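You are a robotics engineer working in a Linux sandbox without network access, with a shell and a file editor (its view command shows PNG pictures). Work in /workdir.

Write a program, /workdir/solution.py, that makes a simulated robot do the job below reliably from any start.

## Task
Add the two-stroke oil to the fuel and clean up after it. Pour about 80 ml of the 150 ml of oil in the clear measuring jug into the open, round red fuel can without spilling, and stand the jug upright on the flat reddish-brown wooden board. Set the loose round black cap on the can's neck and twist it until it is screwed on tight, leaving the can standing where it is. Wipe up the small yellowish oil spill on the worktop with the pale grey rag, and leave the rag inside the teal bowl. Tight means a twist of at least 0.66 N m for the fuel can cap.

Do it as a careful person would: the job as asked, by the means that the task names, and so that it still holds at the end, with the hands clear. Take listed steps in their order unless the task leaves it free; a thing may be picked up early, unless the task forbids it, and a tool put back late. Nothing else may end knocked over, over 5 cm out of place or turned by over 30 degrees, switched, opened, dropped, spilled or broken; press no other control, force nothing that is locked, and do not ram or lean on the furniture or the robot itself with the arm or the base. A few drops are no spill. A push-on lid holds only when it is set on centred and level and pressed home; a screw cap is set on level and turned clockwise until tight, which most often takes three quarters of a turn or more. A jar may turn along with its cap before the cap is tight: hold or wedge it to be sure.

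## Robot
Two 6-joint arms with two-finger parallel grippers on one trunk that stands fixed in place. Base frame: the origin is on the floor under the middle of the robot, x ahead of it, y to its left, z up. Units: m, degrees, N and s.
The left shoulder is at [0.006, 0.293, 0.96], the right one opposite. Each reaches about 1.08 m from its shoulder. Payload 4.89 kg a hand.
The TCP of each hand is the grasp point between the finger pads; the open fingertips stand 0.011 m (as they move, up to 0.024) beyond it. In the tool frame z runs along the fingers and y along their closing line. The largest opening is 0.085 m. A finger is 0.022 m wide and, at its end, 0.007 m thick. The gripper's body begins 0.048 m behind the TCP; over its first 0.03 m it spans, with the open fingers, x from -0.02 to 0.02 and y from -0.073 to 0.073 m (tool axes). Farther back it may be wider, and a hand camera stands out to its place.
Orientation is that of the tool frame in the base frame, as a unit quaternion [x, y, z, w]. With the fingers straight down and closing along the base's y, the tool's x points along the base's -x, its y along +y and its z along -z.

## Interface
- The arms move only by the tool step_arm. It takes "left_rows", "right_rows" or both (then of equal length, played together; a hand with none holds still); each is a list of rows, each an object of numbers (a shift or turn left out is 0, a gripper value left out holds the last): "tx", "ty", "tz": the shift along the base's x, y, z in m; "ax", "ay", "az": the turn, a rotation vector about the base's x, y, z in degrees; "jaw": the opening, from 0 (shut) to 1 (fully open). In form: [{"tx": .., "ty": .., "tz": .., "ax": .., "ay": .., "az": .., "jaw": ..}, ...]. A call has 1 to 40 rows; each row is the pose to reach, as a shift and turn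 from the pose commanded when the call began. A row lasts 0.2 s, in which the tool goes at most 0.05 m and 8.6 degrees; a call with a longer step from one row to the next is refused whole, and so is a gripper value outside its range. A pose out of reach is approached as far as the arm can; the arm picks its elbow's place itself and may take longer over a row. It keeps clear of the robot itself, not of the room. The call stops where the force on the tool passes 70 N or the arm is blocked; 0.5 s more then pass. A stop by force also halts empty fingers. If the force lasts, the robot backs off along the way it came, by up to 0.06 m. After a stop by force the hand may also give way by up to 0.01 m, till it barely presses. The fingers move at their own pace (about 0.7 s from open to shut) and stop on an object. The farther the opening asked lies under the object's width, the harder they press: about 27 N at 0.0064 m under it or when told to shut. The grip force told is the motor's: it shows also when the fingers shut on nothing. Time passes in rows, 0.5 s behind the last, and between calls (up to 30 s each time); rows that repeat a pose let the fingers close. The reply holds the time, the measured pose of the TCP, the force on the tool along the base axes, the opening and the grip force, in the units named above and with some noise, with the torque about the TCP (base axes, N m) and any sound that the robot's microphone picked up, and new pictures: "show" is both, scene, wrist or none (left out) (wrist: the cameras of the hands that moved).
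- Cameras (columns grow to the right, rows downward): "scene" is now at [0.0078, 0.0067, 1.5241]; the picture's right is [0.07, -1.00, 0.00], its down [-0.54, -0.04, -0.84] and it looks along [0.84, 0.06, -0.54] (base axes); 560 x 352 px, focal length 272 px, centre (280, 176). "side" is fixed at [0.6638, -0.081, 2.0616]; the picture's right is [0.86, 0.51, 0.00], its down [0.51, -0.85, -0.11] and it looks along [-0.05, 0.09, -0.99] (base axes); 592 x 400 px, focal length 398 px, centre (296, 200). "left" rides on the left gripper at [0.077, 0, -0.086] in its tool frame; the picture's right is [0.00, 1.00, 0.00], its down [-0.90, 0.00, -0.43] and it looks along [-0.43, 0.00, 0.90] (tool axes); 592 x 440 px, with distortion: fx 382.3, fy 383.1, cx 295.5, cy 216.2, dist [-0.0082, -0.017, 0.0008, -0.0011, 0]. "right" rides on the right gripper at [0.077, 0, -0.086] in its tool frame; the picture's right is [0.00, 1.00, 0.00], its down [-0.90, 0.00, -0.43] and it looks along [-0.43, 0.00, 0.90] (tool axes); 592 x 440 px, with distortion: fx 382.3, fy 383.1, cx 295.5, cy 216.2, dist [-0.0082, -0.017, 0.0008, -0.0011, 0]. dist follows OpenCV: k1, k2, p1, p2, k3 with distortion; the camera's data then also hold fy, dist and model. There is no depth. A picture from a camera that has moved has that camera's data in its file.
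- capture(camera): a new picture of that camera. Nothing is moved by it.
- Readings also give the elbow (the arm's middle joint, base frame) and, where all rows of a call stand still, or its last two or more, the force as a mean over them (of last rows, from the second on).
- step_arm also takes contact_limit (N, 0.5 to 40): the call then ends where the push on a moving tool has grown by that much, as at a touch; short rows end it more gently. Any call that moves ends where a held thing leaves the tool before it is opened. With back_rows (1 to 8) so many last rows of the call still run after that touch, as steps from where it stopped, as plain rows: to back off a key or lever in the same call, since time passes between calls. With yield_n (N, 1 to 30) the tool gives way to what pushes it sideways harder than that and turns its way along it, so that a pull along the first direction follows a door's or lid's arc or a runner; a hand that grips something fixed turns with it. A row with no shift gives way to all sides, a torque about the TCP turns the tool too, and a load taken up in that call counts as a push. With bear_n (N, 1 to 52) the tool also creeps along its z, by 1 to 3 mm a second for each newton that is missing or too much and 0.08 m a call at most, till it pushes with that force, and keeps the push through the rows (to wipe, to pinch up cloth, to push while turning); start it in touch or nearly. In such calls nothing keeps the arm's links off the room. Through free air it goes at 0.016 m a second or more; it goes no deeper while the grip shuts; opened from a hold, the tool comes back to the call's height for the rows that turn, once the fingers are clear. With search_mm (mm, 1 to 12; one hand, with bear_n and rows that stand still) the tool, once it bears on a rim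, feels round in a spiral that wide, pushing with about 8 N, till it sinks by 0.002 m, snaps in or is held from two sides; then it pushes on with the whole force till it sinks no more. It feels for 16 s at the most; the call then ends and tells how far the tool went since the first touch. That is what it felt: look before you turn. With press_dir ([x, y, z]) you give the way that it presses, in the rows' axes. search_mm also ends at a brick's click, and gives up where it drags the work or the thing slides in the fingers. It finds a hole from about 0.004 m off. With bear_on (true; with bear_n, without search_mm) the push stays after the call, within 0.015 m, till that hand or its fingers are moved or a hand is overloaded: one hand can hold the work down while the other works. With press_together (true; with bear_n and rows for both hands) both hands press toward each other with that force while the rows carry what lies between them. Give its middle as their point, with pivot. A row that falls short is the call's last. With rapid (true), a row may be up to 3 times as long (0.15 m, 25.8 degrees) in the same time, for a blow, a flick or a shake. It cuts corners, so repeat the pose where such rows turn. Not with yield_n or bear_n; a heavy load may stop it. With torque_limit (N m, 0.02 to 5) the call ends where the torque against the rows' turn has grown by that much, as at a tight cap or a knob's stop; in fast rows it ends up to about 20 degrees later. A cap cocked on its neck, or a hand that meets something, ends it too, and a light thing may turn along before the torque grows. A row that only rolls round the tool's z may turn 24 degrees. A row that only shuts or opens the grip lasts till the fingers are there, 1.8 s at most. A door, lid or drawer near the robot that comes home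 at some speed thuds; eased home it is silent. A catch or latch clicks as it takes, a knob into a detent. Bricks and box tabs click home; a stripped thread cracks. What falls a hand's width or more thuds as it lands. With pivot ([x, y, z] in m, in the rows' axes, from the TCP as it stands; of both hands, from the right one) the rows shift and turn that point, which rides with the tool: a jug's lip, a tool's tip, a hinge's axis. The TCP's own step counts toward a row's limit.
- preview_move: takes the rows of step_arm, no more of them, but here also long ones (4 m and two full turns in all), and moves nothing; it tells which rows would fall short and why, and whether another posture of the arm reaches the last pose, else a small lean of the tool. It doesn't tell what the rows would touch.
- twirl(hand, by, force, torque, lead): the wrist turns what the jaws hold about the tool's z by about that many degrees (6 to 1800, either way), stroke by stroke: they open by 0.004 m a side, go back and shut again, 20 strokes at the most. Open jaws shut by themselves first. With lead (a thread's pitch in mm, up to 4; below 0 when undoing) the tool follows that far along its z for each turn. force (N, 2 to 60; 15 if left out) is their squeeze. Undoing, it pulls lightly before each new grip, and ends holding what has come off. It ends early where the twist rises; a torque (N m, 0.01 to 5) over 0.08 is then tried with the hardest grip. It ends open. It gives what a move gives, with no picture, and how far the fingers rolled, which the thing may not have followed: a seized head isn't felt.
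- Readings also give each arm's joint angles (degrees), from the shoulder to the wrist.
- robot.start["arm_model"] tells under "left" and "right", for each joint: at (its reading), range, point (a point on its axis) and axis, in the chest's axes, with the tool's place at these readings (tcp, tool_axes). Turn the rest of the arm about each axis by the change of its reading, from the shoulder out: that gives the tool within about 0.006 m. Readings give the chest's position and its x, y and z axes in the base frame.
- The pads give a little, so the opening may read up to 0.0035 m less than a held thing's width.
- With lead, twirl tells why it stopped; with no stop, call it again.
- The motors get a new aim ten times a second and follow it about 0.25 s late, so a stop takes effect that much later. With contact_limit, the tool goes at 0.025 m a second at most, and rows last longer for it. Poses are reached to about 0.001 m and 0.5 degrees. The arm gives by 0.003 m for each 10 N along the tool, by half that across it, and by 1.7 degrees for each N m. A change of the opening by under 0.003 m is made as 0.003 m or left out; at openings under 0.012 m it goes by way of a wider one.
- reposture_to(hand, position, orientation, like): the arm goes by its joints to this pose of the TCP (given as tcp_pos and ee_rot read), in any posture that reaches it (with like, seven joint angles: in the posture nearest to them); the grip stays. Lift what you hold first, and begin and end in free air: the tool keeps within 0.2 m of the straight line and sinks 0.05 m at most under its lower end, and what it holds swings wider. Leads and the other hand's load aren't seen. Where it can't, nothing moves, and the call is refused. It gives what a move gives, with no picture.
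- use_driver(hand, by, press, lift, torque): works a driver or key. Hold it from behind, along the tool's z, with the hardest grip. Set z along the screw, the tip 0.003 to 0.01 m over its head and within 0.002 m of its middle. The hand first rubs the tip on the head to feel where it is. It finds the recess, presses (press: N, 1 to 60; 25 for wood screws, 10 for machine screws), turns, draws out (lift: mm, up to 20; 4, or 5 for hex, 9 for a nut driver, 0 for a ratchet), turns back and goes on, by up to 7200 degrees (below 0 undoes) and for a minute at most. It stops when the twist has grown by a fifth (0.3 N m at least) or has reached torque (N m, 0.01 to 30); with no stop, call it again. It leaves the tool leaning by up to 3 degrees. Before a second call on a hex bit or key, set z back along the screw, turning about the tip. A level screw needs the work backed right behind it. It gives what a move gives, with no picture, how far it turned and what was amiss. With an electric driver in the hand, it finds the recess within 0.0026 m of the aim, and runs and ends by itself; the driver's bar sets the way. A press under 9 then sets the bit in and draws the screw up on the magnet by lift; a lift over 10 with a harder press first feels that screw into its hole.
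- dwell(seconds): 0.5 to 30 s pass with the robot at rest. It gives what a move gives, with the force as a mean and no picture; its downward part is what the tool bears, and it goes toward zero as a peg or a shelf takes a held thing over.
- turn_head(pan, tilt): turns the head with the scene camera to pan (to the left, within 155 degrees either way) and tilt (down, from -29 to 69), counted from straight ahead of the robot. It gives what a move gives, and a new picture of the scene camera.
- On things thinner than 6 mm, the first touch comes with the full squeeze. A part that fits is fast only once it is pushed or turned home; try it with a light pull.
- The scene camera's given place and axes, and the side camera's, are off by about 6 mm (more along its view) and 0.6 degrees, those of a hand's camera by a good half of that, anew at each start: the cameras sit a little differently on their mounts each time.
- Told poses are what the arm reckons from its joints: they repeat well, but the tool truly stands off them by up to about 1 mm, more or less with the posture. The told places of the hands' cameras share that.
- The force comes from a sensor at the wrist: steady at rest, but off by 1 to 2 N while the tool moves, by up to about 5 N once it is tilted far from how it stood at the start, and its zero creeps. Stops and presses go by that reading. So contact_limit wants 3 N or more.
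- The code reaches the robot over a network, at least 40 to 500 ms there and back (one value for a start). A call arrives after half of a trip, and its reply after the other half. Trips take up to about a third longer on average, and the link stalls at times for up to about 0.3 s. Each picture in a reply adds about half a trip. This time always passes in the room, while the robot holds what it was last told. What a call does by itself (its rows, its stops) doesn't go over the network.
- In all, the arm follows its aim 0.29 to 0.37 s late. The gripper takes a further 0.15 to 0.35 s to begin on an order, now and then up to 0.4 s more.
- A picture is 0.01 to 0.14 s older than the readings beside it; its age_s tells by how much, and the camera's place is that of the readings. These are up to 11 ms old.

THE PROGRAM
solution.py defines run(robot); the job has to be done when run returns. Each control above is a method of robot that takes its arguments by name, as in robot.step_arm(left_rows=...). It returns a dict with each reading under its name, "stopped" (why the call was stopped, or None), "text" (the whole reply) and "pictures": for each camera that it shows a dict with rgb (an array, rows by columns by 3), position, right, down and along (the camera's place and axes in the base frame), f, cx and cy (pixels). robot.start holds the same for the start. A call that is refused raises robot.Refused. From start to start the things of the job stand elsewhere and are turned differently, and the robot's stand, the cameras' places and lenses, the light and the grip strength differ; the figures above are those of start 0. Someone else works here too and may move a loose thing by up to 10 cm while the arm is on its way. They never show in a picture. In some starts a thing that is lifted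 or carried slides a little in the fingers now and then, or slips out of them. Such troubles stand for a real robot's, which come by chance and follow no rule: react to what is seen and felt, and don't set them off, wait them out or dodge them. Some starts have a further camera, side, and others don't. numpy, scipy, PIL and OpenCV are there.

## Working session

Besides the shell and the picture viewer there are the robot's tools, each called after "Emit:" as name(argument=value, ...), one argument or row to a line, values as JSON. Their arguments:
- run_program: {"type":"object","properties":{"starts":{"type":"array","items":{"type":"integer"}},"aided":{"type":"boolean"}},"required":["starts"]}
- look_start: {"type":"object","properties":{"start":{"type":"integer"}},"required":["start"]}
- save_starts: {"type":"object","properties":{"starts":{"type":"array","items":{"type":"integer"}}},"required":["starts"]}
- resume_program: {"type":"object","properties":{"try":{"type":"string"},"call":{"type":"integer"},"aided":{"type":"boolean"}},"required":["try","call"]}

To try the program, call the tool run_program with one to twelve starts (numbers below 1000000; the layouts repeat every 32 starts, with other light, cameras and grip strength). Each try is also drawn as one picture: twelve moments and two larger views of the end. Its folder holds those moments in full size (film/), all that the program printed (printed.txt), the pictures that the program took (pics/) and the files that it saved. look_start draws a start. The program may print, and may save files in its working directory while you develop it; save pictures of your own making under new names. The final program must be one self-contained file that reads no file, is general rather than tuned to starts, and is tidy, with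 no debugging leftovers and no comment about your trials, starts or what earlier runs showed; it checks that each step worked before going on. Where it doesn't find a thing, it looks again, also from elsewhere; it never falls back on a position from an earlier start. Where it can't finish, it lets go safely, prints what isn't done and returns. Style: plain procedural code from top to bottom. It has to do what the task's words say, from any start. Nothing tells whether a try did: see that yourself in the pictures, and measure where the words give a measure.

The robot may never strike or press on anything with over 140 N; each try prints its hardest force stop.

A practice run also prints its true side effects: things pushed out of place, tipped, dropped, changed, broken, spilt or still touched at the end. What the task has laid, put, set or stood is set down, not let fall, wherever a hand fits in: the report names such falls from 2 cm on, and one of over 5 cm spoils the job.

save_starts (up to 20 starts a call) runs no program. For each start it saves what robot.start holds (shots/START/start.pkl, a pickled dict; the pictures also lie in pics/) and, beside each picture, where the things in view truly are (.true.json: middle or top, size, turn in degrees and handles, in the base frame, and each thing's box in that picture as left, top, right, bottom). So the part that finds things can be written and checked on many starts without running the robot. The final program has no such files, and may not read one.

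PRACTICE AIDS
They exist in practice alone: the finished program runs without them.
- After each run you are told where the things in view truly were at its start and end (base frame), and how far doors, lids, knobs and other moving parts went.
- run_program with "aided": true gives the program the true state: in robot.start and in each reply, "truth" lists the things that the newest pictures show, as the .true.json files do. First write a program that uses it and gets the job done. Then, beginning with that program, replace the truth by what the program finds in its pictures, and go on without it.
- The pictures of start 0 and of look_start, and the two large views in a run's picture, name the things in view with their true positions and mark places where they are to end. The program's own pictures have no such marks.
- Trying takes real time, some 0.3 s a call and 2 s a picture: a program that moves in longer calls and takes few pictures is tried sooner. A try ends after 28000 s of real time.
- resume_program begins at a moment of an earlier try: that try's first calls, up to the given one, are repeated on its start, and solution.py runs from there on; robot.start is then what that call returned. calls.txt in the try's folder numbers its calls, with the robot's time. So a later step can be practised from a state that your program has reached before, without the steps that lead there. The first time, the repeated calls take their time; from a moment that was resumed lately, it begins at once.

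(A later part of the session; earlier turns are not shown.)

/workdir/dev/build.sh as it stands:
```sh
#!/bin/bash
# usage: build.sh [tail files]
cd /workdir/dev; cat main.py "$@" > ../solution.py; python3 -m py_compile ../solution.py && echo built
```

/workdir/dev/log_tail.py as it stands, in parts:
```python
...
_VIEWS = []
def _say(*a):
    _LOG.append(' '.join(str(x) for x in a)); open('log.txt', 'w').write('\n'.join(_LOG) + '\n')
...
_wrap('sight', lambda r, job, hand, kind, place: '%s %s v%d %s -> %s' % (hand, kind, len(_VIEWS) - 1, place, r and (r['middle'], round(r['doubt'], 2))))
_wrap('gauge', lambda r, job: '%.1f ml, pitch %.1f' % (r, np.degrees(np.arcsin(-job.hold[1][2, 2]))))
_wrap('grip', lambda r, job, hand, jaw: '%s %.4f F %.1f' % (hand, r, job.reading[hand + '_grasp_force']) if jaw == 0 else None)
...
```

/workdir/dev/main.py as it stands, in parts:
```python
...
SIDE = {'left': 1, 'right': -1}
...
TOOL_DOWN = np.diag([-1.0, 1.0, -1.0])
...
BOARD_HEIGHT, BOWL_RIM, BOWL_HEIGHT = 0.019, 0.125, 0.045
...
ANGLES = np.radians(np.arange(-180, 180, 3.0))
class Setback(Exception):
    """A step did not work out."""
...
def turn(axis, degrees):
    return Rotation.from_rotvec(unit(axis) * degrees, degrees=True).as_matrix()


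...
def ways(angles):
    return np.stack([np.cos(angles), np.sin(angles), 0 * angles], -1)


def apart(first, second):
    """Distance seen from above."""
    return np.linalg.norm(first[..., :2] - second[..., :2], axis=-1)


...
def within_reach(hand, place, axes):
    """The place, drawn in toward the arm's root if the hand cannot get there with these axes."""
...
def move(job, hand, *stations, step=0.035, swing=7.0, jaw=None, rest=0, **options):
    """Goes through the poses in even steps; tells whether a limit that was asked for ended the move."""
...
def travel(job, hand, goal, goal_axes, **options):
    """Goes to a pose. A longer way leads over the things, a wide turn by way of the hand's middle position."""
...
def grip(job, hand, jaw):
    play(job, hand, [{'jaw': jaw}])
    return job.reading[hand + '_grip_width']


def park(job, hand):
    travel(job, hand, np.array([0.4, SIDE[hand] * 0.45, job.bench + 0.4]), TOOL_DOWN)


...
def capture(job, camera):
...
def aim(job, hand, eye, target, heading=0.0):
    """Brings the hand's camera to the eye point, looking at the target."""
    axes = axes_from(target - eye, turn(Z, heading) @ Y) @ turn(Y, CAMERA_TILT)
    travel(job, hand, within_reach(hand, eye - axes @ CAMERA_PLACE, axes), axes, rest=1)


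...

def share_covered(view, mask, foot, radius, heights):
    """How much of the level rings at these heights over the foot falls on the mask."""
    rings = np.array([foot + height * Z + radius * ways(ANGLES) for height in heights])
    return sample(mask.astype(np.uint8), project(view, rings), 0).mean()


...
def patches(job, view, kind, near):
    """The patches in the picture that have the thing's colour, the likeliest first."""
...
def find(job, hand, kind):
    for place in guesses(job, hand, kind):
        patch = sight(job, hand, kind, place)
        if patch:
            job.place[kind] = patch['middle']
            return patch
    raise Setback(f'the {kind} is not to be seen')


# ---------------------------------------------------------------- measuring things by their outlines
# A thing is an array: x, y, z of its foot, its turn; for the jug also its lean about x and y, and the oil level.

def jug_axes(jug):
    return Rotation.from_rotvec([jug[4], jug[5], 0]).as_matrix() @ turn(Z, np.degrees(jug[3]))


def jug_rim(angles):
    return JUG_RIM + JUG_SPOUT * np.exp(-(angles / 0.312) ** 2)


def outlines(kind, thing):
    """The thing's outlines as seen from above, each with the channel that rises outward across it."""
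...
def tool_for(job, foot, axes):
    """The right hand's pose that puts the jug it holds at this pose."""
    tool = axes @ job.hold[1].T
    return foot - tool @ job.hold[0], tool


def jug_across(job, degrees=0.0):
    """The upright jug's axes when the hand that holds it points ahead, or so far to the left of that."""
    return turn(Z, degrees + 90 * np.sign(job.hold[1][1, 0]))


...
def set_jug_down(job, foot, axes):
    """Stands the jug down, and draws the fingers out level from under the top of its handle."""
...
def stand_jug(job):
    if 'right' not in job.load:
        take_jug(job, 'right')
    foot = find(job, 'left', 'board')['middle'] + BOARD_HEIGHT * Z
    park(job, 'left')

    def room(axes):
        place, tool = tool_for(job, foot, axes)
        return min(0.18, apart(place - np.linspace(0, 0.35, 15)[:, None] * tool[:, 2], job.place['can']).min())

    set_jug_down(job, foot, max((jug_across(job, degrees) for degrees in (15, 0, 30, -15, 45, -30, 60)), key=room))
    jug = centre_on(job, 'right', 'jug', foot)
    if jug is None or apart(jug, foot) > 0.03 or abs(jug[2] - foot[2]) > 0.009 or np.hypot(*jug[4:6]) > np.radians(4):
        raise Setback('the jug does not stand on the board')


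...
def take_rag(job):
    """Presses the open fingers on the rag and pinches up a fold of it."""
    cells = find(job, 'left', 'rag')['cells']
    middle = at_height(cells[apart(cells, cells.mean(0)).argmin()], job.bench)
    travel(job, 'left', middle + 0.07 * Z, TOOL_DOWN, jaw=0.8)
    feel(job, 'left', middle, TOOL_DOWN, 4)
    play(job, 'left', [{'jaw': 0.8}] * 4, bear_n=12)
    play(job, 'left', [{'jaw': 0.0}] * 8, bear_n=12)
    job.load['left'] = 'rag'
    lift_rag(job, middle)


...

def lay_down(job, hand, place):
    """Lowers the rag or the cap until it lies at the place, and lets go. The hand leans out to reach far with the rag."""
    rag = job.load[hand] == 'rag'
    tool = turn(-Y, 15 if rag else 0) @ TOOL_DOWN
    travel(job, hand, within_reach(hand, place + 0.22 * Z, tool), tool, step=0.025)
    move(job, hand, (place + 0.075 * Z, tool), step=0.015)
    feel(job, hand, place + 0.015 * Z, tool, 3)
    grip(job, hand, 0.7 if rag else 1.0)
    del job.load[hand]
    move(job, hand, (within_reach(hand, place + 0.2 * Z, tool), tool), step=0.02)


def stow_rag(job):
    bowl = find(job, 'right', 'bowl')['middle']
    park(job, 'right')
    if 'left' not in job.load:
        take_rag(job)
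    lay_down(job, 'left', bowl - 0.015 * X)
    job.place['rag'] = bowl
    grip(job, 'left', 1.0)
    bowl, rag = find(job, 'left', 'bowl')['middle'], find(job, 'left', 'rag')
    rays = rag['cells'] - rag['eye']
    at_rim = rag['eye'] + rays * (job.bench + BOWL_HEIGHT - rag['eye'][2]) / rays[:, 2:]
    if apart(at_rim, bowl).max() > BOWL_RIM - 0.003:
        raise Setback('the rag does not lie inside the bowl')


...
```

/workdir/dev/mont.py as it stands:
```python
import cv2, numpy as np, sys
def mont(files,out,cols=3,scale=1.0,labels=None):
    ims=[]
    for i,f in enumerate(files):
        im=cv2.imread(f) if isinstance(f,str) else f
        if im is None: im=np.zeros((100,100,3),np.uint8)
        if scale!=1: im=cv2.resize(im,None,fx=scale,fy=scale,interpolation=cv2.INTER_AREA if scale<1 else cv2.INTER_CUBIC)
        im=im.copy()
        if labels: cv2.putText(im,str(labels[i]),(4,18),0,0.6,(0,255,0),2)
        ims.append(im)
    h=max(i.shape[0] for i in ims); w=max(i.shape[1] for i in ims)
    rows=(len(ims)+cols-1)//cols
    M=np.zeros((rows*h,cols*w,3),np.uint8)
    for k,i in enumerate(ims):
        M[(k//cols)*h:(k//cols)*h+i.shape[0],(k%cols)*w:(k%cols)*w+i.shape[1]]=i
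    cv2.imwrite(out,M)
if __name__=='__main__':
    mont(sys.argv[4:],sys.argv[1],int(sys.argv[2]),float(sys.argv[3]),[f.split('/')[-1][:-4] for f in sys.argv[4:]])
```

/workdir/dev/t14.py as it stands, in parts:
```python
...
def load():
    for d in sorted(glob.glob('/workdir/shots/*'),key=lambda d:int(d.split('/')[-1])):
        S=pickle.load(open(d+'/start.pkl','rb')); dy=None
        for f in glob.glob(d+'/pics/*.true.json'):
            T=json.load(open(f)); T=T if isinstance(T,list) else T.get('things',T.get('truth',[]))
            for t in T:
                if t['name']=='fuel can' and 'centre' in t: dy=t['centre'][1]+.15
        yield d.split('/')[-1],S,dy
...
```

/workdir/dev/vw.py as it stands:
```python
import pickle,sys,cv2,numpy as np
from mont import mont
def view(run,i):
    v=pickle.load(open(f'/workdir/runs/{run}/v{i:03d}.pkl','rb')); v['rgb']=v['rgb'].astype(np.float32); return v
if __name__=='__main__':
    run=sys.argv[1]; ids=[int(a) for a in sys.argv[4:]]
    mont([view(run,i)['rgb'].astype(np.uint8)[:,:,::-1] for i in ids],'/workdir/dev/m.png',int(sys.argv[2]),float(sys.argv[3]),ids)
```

```bash
cd /workdir/dev; for d in ../runs/026*; do echo "$(basename $d | cut -c10-): $(grep -h 'RAISED\|text\|gauge\|share_cov' $d/log.txt | sed 's/^ *[0-9.]* //; s/share_covered //; s/ v[0-9]*//; s/ RAISED.*/!/; s/gauge //; s/ ml, pitch /@/' | tr '\n' ' ') $(grep -h ' fit cap' $d/log.txt | head -1 | grep -o '\[[^]]*\]' | head -1)"; done; grep -h "fit jug" ../runs/026_start23/log.txt | cut -c1-120
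```

```text
23: 146.4@25.1 0.98 0.98 64.9@25.1 1.00 1.00  [ 0.5498 -0.3301  0.9381 -0.0013]
24: 148.5@25.9 0.98 0.98 gauge! pour_oil! 67.6@25.4 1.00 1.00  [ 0.5495 -0.2801  0.9373 -0.0006]
25: 149.1@24.7 0.99 0.99 73.4@21.0 1.00 1.00  [ 0.5497 -0.2796  0.9357  0.0012]
26: 149.0@24.9 0.99 0.99 69.7@24.9 1.00 1.00  [ 0.5497 -0.2794  0.938   0.002 ]
27: 151.6@25.2 0.98 0.98 gauge! pour_oil! 71.5@24.3 1.00 1.00  [ 0.5495 -0.3297  0.9365  0.0009]
28: 150.7@25.1 1.00 1.00 74.2@25.2 1.00 1.00  [ 0.5492 -0.3298  0.9374  0.0004]
29: 148.9@22.6 1.00 1.00 68.8@23.1 1.00 1.00  [ 0.5495 -0.3293  0.9364 -0.0008]
30: 149.7@24.8 1.00 1.00 70.5@24.9 1.00 1.00  [ 0.5499 -0.38    0.9383 -0.0074]
31: 150.7@25.0 1.00 1.00 71.8@23.9 1.00 1.00  [ 0.55   -0.3304  0.9387  0.0033]
4133: 149.7@25.2 1.00 1.00 73.3@20.2 1.00 1.00  [ 0.5497 -0.3301  0.9375 -0.0014]
58210: 150.1@25.1 1.00 1.00 69.8@25.1 1.00 1.00  [ 0.549  -0.3797  0.9373  0.0016]
731907: 148.1@24.9 0.99 0.99 70.1@25.0 1.00 1.00  [ 0.5498 -0.2304  0.9369 -0.0007]
  54.0 fit jug v10 [0.5412 0.0664 0.9354 1.5705 0.0008 0.0003 0.0254] met [0.93 1.  ] 
  74.8 fit jug v15 [ 0.5401  0.0709  0.9397  1.5704 -0.      0.      0.0255] met [0.92 0.95] 
  82.0 fit jug v16 [ 0.5399  0.0707  0.9397  1.5678 -0.0007 -0.0001  0.0254] met [0.98 1.  ] 
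  90.2 fit jug v17 [ 0.5399  0.0707  0.9396  1.5642 -0.0002  0.      0.0254] met [0.98 1.  ] 
  94.6 fit jug v18 [ 0.54    0.0708  0.9395  1.5706 -0.0003 -0.0006  0.0255] met [0.82 1.  ] 
 103.3 fit jug v19 [0.5406 0.0723 0.9704 1.5721 0.0057 0.0016 0.0254] met [0.83 1.  ] 
 154.2 fit jug v22 [ 0.5399  0.0716  0.9705  1.5723  0.0058 -0.0024  0.0151] met [0.83 1.  ] 
 198.7 fit jug v25 [ 0.7632 -0.2057  0.9584  1.8259  0.0024  0.0002  0.0147] met [0.98 1.  ] 
```

View /workdir/runs/026_start731907/film.png

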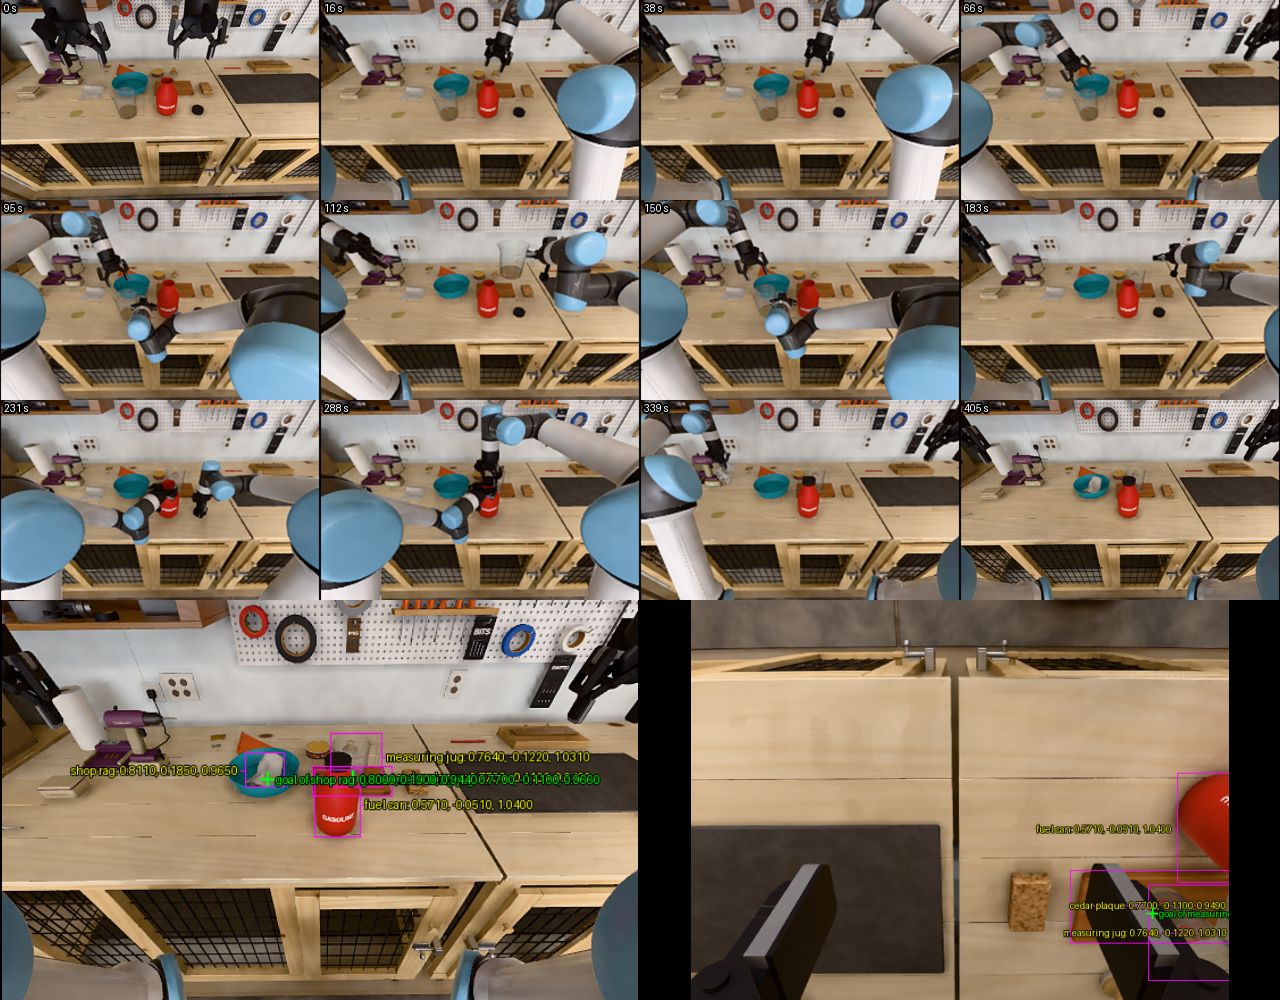

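```bash
cd /workdir/dev; cat > stale_tail.py <<'E'

# ======== dev: the first look at each thing is stale, as if it had been moved afterwards ========
_OFF = {}
def _offsets(job):
    if not _OFF:
        first = job.reading['t'] * 0 + job.robot.start['left_tcp_pos'][1]
        _OFF.update({'jug': (0.03, 0.07), 'can': (-0.03, -0.05), 'cap': (0.004, -0.016), 'board': (-0.08, 0.0), 'bowl': (0.0, 0.09), 'rag': (-0.05, -0.085)}
                    if int(first * 1e4) % 2 else
                    {'jug': (-0.015, -0.02), 'can': (0.02, 0.0), 'cap': (-0.06, -0.06), 'board': (-0.06, -0.08), 'bowl': (-0.07, -0.05), 'rag': (0.0, -0.06)})
        _OFF['_'] = None; _say('OFFSETS', _OFF)
    return _OFF
_measure, _find = measure, find
def measure(job, hand, kind):
    t = _measure(job, hand, kind)
    off = _offsets(job).pop(kind, None)
    if off is not None:
        t = t.copy(); t[:2] += off; job.place[kind] = t[:3]; _say('STALE', kind)
    return t
def find(job, hand, kind):
    p = _find(job, hand, kind)
    off = _offsets(job).pop(kind, None)
    if off is not None:
        off = np.r_[off, 0]; p = dict(p, middle=p['middle'] + off, cells=p['cells'] + off); job.place[kind] = p['middle']; _say('STALE', kind)
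    return p
E
./build.sh log_tail.py stale_tail.py; python3 - <<'E'
import pickle
for s in (2,3,4,5,7,8):
    print(s,int(pickle.load(open(f'/workdir/shots/{s}/start.pkl','rb'))['left_tcp_pos'][1]*1e4)%2,end='; ')
E
```

```text
built
2 1; 3 0; 4 1; 5 0; 7 0; 8 0; 
```

Emit:
run_program(
  starts=[2,3],
  aided=true,
)

```text
start 2: the program ran to its end; ended at 654 s after 305 calls; force stops 0; side effects: water pan was pushed out of place; picture: runs/027_start2/film.png
truly, at the start (base frame, m): measuring jug middle [0.54, 0.005, 1.012], turned -90.0 degrees; fuel can middle [0.57, -0.2, 1.04], turned -90.0 degrees; cedar plaque middle [0.77, -0.26, 0.949], turned -90.0 degrees; shop rag middle [0.747, 0.303, 0.944], its own corners [[0.68, 0.373, 0.941], [0.679, 0.366, 0.942], [0.679, 0.362, 0.944], [0.688, 0.367, 0.946]], 29% lying open; water pan top [0.8, 0.04, 0.944], turned -90.0 degrees
truly, at the end (base frame, m): measuring jug middle [0.651, -0.319, 1.022], turned -98.0 degrees; fuel can middle [0.568, -0.201, 1.04], turned -91.0 degrees; cedar plaque middle [0.77, -0.261, 0.949], turned -90.0 degrees; shop rag middle [0.788, -0.07, 0.988], its own corners [[0.763, -0.074, 0.941], [0.759, -0.091, 0.941], [0.739, -0.146, 0.964], [0.711, -0.117, 0.999]], 18% lying open; water pan top [0.794, -0.189, 0.963], turned -53.0 degrees; fuel can cap middle [0.568, -0.201, 1.151], turned 100.0 degrees
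truly, parts that move: drill chuck wheel turns from 0 (shut) to 360 (open) degrees: -0 at the start, -0 to -0 on the way, -0 at the end; drill trigger slides from 0 (shut) to 8 (open) mm: -0 at the start, -0 to -0 on the way, -0 at the end; pack release latch turns from 0 (shut) to 25 (open) degrees: -0 at the start, -0 to -0 on the way, -0 at the end
Setback: the jug has been moved.
Poured 80 ml of 151 ml.
Setback: the fingers have not got the cap.
Tightened the cap to 0.94 N m.
Setback: the rag does not lie inside the bowl.
Setback: the rag does not lie inside the bowl.
Setback: the rag does not lie inside the bowl.
Setback: the left hand cannot reach there.
Setback: the left hand cannot reach there.
Not done: leaving the rag in the bowl; taking the hands clear.

start 3: the program ran to its end; ended at 494 s after 198 calls; force stops 0; side effects: none; picture: runs/027_start3/film.png
truly, at the start (base frame, m): measuring jug middle [0.54, 0.155, 1.012], turned -90.0 degrees; fuel can middle [0.57, -0.05, 1.04], turned -90.0 degrees; cedar plaque middle [0.77, -0.11, 0.949], turned -90.0 degrees; shop rag middle [0.747, 0.453, 0.944], its own corners [[0.68, 0.523, 0.941], [0.678, 0.516, 0.942], [0.679, 0.512, 0.944], [0.688, 0.517, 0.946]], 29% lying open; water pan top [0.8, 0.19, 0.944], turned -90.0 degrees
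truly, at the end (base frame, m): measuring jug middle [0.709, -0.201, 1.031], turned -75.0 degrees; fuel can middle [0.573, -0.051, 1.04], turned -86.0 degrees; cedar plaque middle [0.77, -0.11, 0.949], turned -90.0 degrees; shop rag middle [0.764, 0.131, 0.965], its own corners [[0.802, 0.135, 0.947], [0.812, 0.124, 0.945], [0.696, 0.134, 0.958], [0.725, 0.137, 0.945]], 20% lying open; water pan top [0.794, 0.179, 0.944], turned -86.0 degrees
truly, parts that move: drill chuck wheel turns from 0 (shut) to 360 (open) degrees: -0 at the start, -0 to -0 on the way, -0 at the end; drill trigger slides from 0 (shut) to 8 (open) mm: -0 at the start, -0 to -0 on the way, -0 at the end; pack release latch turns from 0 (shut) to 25 (open) degrees: -0 at the start, -0 to -0 on the way, -0 at the end
Setback: the jug has been moved.
Poured 76 ml of 149 ml.
Setback: the fingers have not got the cap.
Tightened the cap to 0.94 N m.
All done.
```

```bash
cd /workdir/dev; sed -n '/STALE board/,/stand_jug/p' ../runs/027_start2/log.txt | cut -c1-170; python3 - <<'E'
s=open('main.py').read()
def rep(a,b):
    global s
    assert s.count(a)==1,(s.count(a),a)
    s=s.replace(a,b)
rep('''    raise Setback(f'the {kind} is not to be seen')


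# ---------------------------------------------------------------- measuring''','''    raise Setback(f'the {kind} is not to be seen')


def watch(job, hand, kind, patch):
    """Makes sure from the side that the thing, though partly hidden, still lies within the patch where it was found."""
    middle, directions = patch['middle'], ways(ANGLES).T
    aim(job, hand, middle + [-0.15, SIDE[hand] * 0.3, 0.42], middle)
    bounds = (patch['cells'] @ directions).max(0)
    beyond = [(part['cells'] @ directions - bounds).max(1) for part in patches(job, capture(job, hand), kind, middle)]
    overlapping = [part.max() for part in beyond if part.min() < -0.01]
    if not overlapping or max(overlapping) > 0.022:
        raise Setback(f'the {kind} has been moved')


# ---------------------------------------------------------------- measuring''')
rep('''    foot = find(job, 'left', 'board')['middle'] + BOARD_HEIGHT * Z
''','''    board = find(job, 'left', 'board')
    foot = board['middle'] + BOARD_HEIGHT * Z
''')
rep('''    set_jug_down(job, foot, max((jug_across(job, degrees) for degrees in (15, 0, 30, -15, 45, -30, 60)), key=room))
''','''    upright = max((jug_across(job, degrees) for degrees in (15, 0, 30, -15, 45, -30, 60)), key=room)
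    travel(job, 'right', *tool_for(job, foot + 0.03 * Z, upright), step=0.025)
    watch(job, 'left', 'board', board)
    set_jug_down(job, foot, upright)
    park(job, 'left')
''')
rep('''    """Presses the open fingers on the rag and pinches up a fold of it."""
    cells = find(job, 'left', 'rag')['cells']
''','''    """Presses the open fingers on the rag, well away from the bowl's rim, and pinches up a fold of it."""
    cells = find(job, 'left', 'rag')['cells']
    if 'bowl' in job.place:
        cells = cells[np.abs(apart(cells, job.place['bowl']) - BOWL_RIM) > 0.055]
    if not len(cells):
        raise Setback('the rag cannot be taken without the bowl')
''')
i=s.index('def lay_down('); j=s.index("    move(job, hand, (place + 0.075 * Z, tool), step=0.015)")
s=s[:i]+'''def hover(job, hand, place):
    """Brings the rag or the cap over the place. The hand leans out to reach far with the rag."""
    tool = turn(-Y, 15 if job.load[hand] == 'rag' else 0) @ TOOL_DOWN
    travel(job, hand, within_reach(hand, place + 0.22 * Z, tool), tool, step=0.025)
    return tool


def lay_down(job, hand, place):
    """Lowers the rag or the cap until it lies at the place, and lets go."""
    tool = hover(job, hand, place)
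'''+s[j:]
rep('''    grip(job, hand, 0.7 if rag else 1.0)
    del job.load[hand]
''','''    grip(job, hand, 0.7 if job.load.pop(hand) == 'rag' else 1.0)
''')
i=s.index('def stow_rag('); j=s.index("    rays = rag['cells']")
s=s[:i]+'''def stow_rag(job):
    bowl = find(job, 'right', 'bowl')
    place = bowl['middle'] - 0.015 * X
    park(job, 'right')
    if 'left' not in job.load:
        take_rag(job)
    hover(job, 'left', place)
    watch(job, 'right', 'bowl', bowl)
    lay_down(job, 'left', place)
    job.place['rag'] = place
    grip(job, 'left', 1.0)
    park(job, 'right')
    bowl, rag = find(job, 'left', 'bowl'), find(job, 'left', 'rag')
'''+s[j:]
rep("apart(at_rim, bowl).max()","apart(at_rim, bowl['middle']).max()")
open('main.py','w').write(s)
t=open('log_tail.py').read()
t+='''
_watch = watch
def watch(job, hand, kind, patch):
    try:
        _watch(job, hand, kind, patch)
    finally:
        v = dict(_VIEWS[-1]); v['rgb'] = v['rgb'].astype(np.float32); D = ways(ANGLES).T; b = (patch['cells'] @ D).max(0)
        bb = [(p['cells'] @ D - b).max(1) for p in patches(job, v, kind, patch['middle'])]
        _say('%6.1f' % job.reading['t'], 'watch_', kind, 'v%d' % (len(_VIEWS) - 1), [(round(float(x.min()), 3), round(float(x.max()), 3)) for x in bb if x.min() < 0.03])
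'''
open('log_tail.py','w').write(t)
E
./build.sh log_tail.py stale_tail.py; sed -i "s/'jug': (-0.015, -0.02), //" stale_tail.py; ./build.sh log_tail.py stale_tail.py
```

```text
STALE board
 203.2   stop stopped in row 18 (right hand): the force on the tool changed by as much as [('right', array([ 0.6988, -0.3514,  1.0594]))]
 212.0 set_jug_down ok
 217.3 fit jug v36 [ 0.674  -0.2546  0.957   1.805  -0.0006 -0.019   0.0159] met [0.99 1.  ] ([0.677, -0.268, 1.031], -76.0, 1)
 217.3 stand_jug ok
built
built
```

Emit:
run_program(
  starts=[2,3],
  aided=true,
)

```text
start 2: the program ran to its end; ended at 626 s after 271 calls; force stops 0; side effects: none; picture: runs/028_start2/film.png
truly, at the start (base frame, m): measuring jug middle [0.54, 0.005, 1.012], turned -90.0 degrees; fuel can middle [0.57, -0.2, 1.04], turned -90.0 degrees; cedar plaque middle [0.77, -0.26, 0.949], turned -90.0 degrees; shop rag middle [0.747, 0.303, 0.944], its own corners [[0.68, 0.373, 0.941], [0.679, 0.366, 0.942], [0.679, 0.362, 0.944], [0.688, 0.367, 0.946]], 29% lying open; water pan top [0.8, 0.04, 0.944], turned -90.0 degrees
truly, at the end (base frame, m): measuring jug middle [0.764, -0.272, 1.031], turned -76.0 degrees; fuel can middle [0.571, -0.202, 1.04], turned -90.0 degrees; cedar plaque middle [0.77, -0.26, 0.949], turned -90.0 degrees; shop rag middle [0.802, 0.016, 0.96], its own corners [[0.859, -0.047, 0.946], [0.852, -0.021, 0.945], [0.74, 0.004, 0.947], [0.814, 0.063, 0.945]], 23% lying open; water pan top [0.8, 0.04, 0.944], turned -90.0 degrees; fuel can cap middle [0.571, -0.202, 1.151], turned 101.0 degrees
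truly, parts that move: drill chuck wheel turns from 0 (shut) to 360 (open) degrees: -0 at the start, -0 to -0 on the way, -0 at the end; drill trigger slides from 0 (shut) to 8 (open) mm: -0 at the start, -0 to -0 on the way, -0 at the end; pack release latch turns from 0 (shut) to 25 (open) degrees: -0 at the start, -0 to -0 on the way, -0 at the end
Setback: the jug has been moved.
Poured 82 ml of 151 ml.
Setback: the board has been moved.
Setback: the fingers have not got the cap.
Tightened the cap to 0.98 N m.
Setback: the bowl has been moved.
All done.

start 3: the program ran to its end; ended at 719 s after 278 calls; force stops 0; side effects: none; picture: runs/028_start3/film.png
truly, at the start (base frame, m): measuring jug middle [0.54, 0.155, 1.012], turned -90.0 degrees; fuel can middle [0.57, -0.05, 1.04], turned -90.0 degrees; cedar plaque middle [0.77, -0.11, 0.949], turned -90.0 degrees; shop rag middle [0.747, 0.453, 0.944], its own corners [[0.68, 0.523, 0.941], [0.678, 0.516, 0.942], [0.679, 0.512, 0.944], [0.688, 0.517, 0.946]], 29% lying open; water pan top [0.8, 0.19, 0.944], turned -90.0 degrees
truly, at the end (base frame, m): measuring jug middle [0.769, -0.121, 1.031], turned -75.0 degrees; fuel can middle [0.573, -0.051, 1.04], turned -86.0 degrees; cedar plaque middle [0.77, -0.11, 0.949], turned -90.0 degrees; shop rag middle [0.818, 0.167, 0.964], its own corners [[0.889, 0.13, 0.949], [0.871, 0.164, 0.945], [0.768, 0.192, 0.945], [0.797, 0.214, 0.953]], 19% lying open; water pan top [0.8, 0.19, 0.944], turned -90.0 degrees
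truly, parts that move: drill chuck wheel turns from 0 (shut) to 360 (open) degrees: -0 at the start, -0 to -0 on the way, -0 at the end; drill trigger slides from 0 (shut) to 8 (open) mm: -0 at the start, -0 to -0 on the way, -0 at the end; pack release latch turns from 0 (shut) to 25 (open) degrees: -0 at the start, -0 to -0 on the way, -0 at the end
Setback: the can has been moved.
Poured 81 ml of 145 ml.
Setback: the board has been moved.
Setback: the fingers have not got the cap.
Tightened the cap to 0.89 N m.
Setback: the bowl has been moved.
All done.
```

```bash
cd /workdir/dev; grep -h "watch_ \|gauge\|share_cov" ../runs/028*/log.txt | cut -c1-140; python3 - <<'E'
from vw import view
from mont import mont
import numpy as np,re
ims=[];names=[]
for r in ['2','3']:
    L=open(f'/workdir/runs/028_start{r}/log.txt').read()
    for i in re.findall(r'watch_ \w+ v(\d+)',L):
        ims.append(view(f'028_start{r}',int(i))['rgb'].astype(np.uint8)[:,:,::-1]);names.append(f'{r}:{i}')
mont(ims,'/workdir/dev/m.png',4,0.58,names)
E
```

```text
 132.4 gauge 150.7 ml, pitch 25.1
 142.7 share_covered 0.99 v30
 149.9 share_covered 0.99 v31
 181.3 gauge 68.8 ml, pitch 22.2
 203.5 watch_ board v36 [(-0.076, 0.081)]
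 282.1 watch_ board v40 [(-0.081, 0.004), (0.027, 0.053)]
 342.4 share_covered 0.72 v47
 396.2 share_covered 1.00 v53
 424.7 share_covered 1.00 v56
 536.5 watch_ bowl v62 [(-0.102, 0.088)]
 600.1 watch_ bowl v66 [(-0.126, 0.009)]
  91.0 gauge 145.3 ml, pitch 25.2
 101.9 share_covered 0.74 v20
 176.2 gauge 147.9 ml, pitch 24.9
 187.2 share_covered 0.99 v28
 194.8 share_covered 0.99 v29
 223.9 gauge 64.3 ml, pitch 24.9
 247.6 watch_ board v33 [(-0.078, 0.082), (0.009, 0.036)]
 333.7 watch_ board v37 [(-0.078, 0.016), (0.024, 0.066)]
 464.1 share_covered 1.00 v51
 495.9 share_covered 1.00 v54
 616.0 watch_ bowl v60 [(-0.054, 0.087), (-0.083, 0.014)]
 687.9 watch_ bowl v64 [(-0.126, 0.013)]
```

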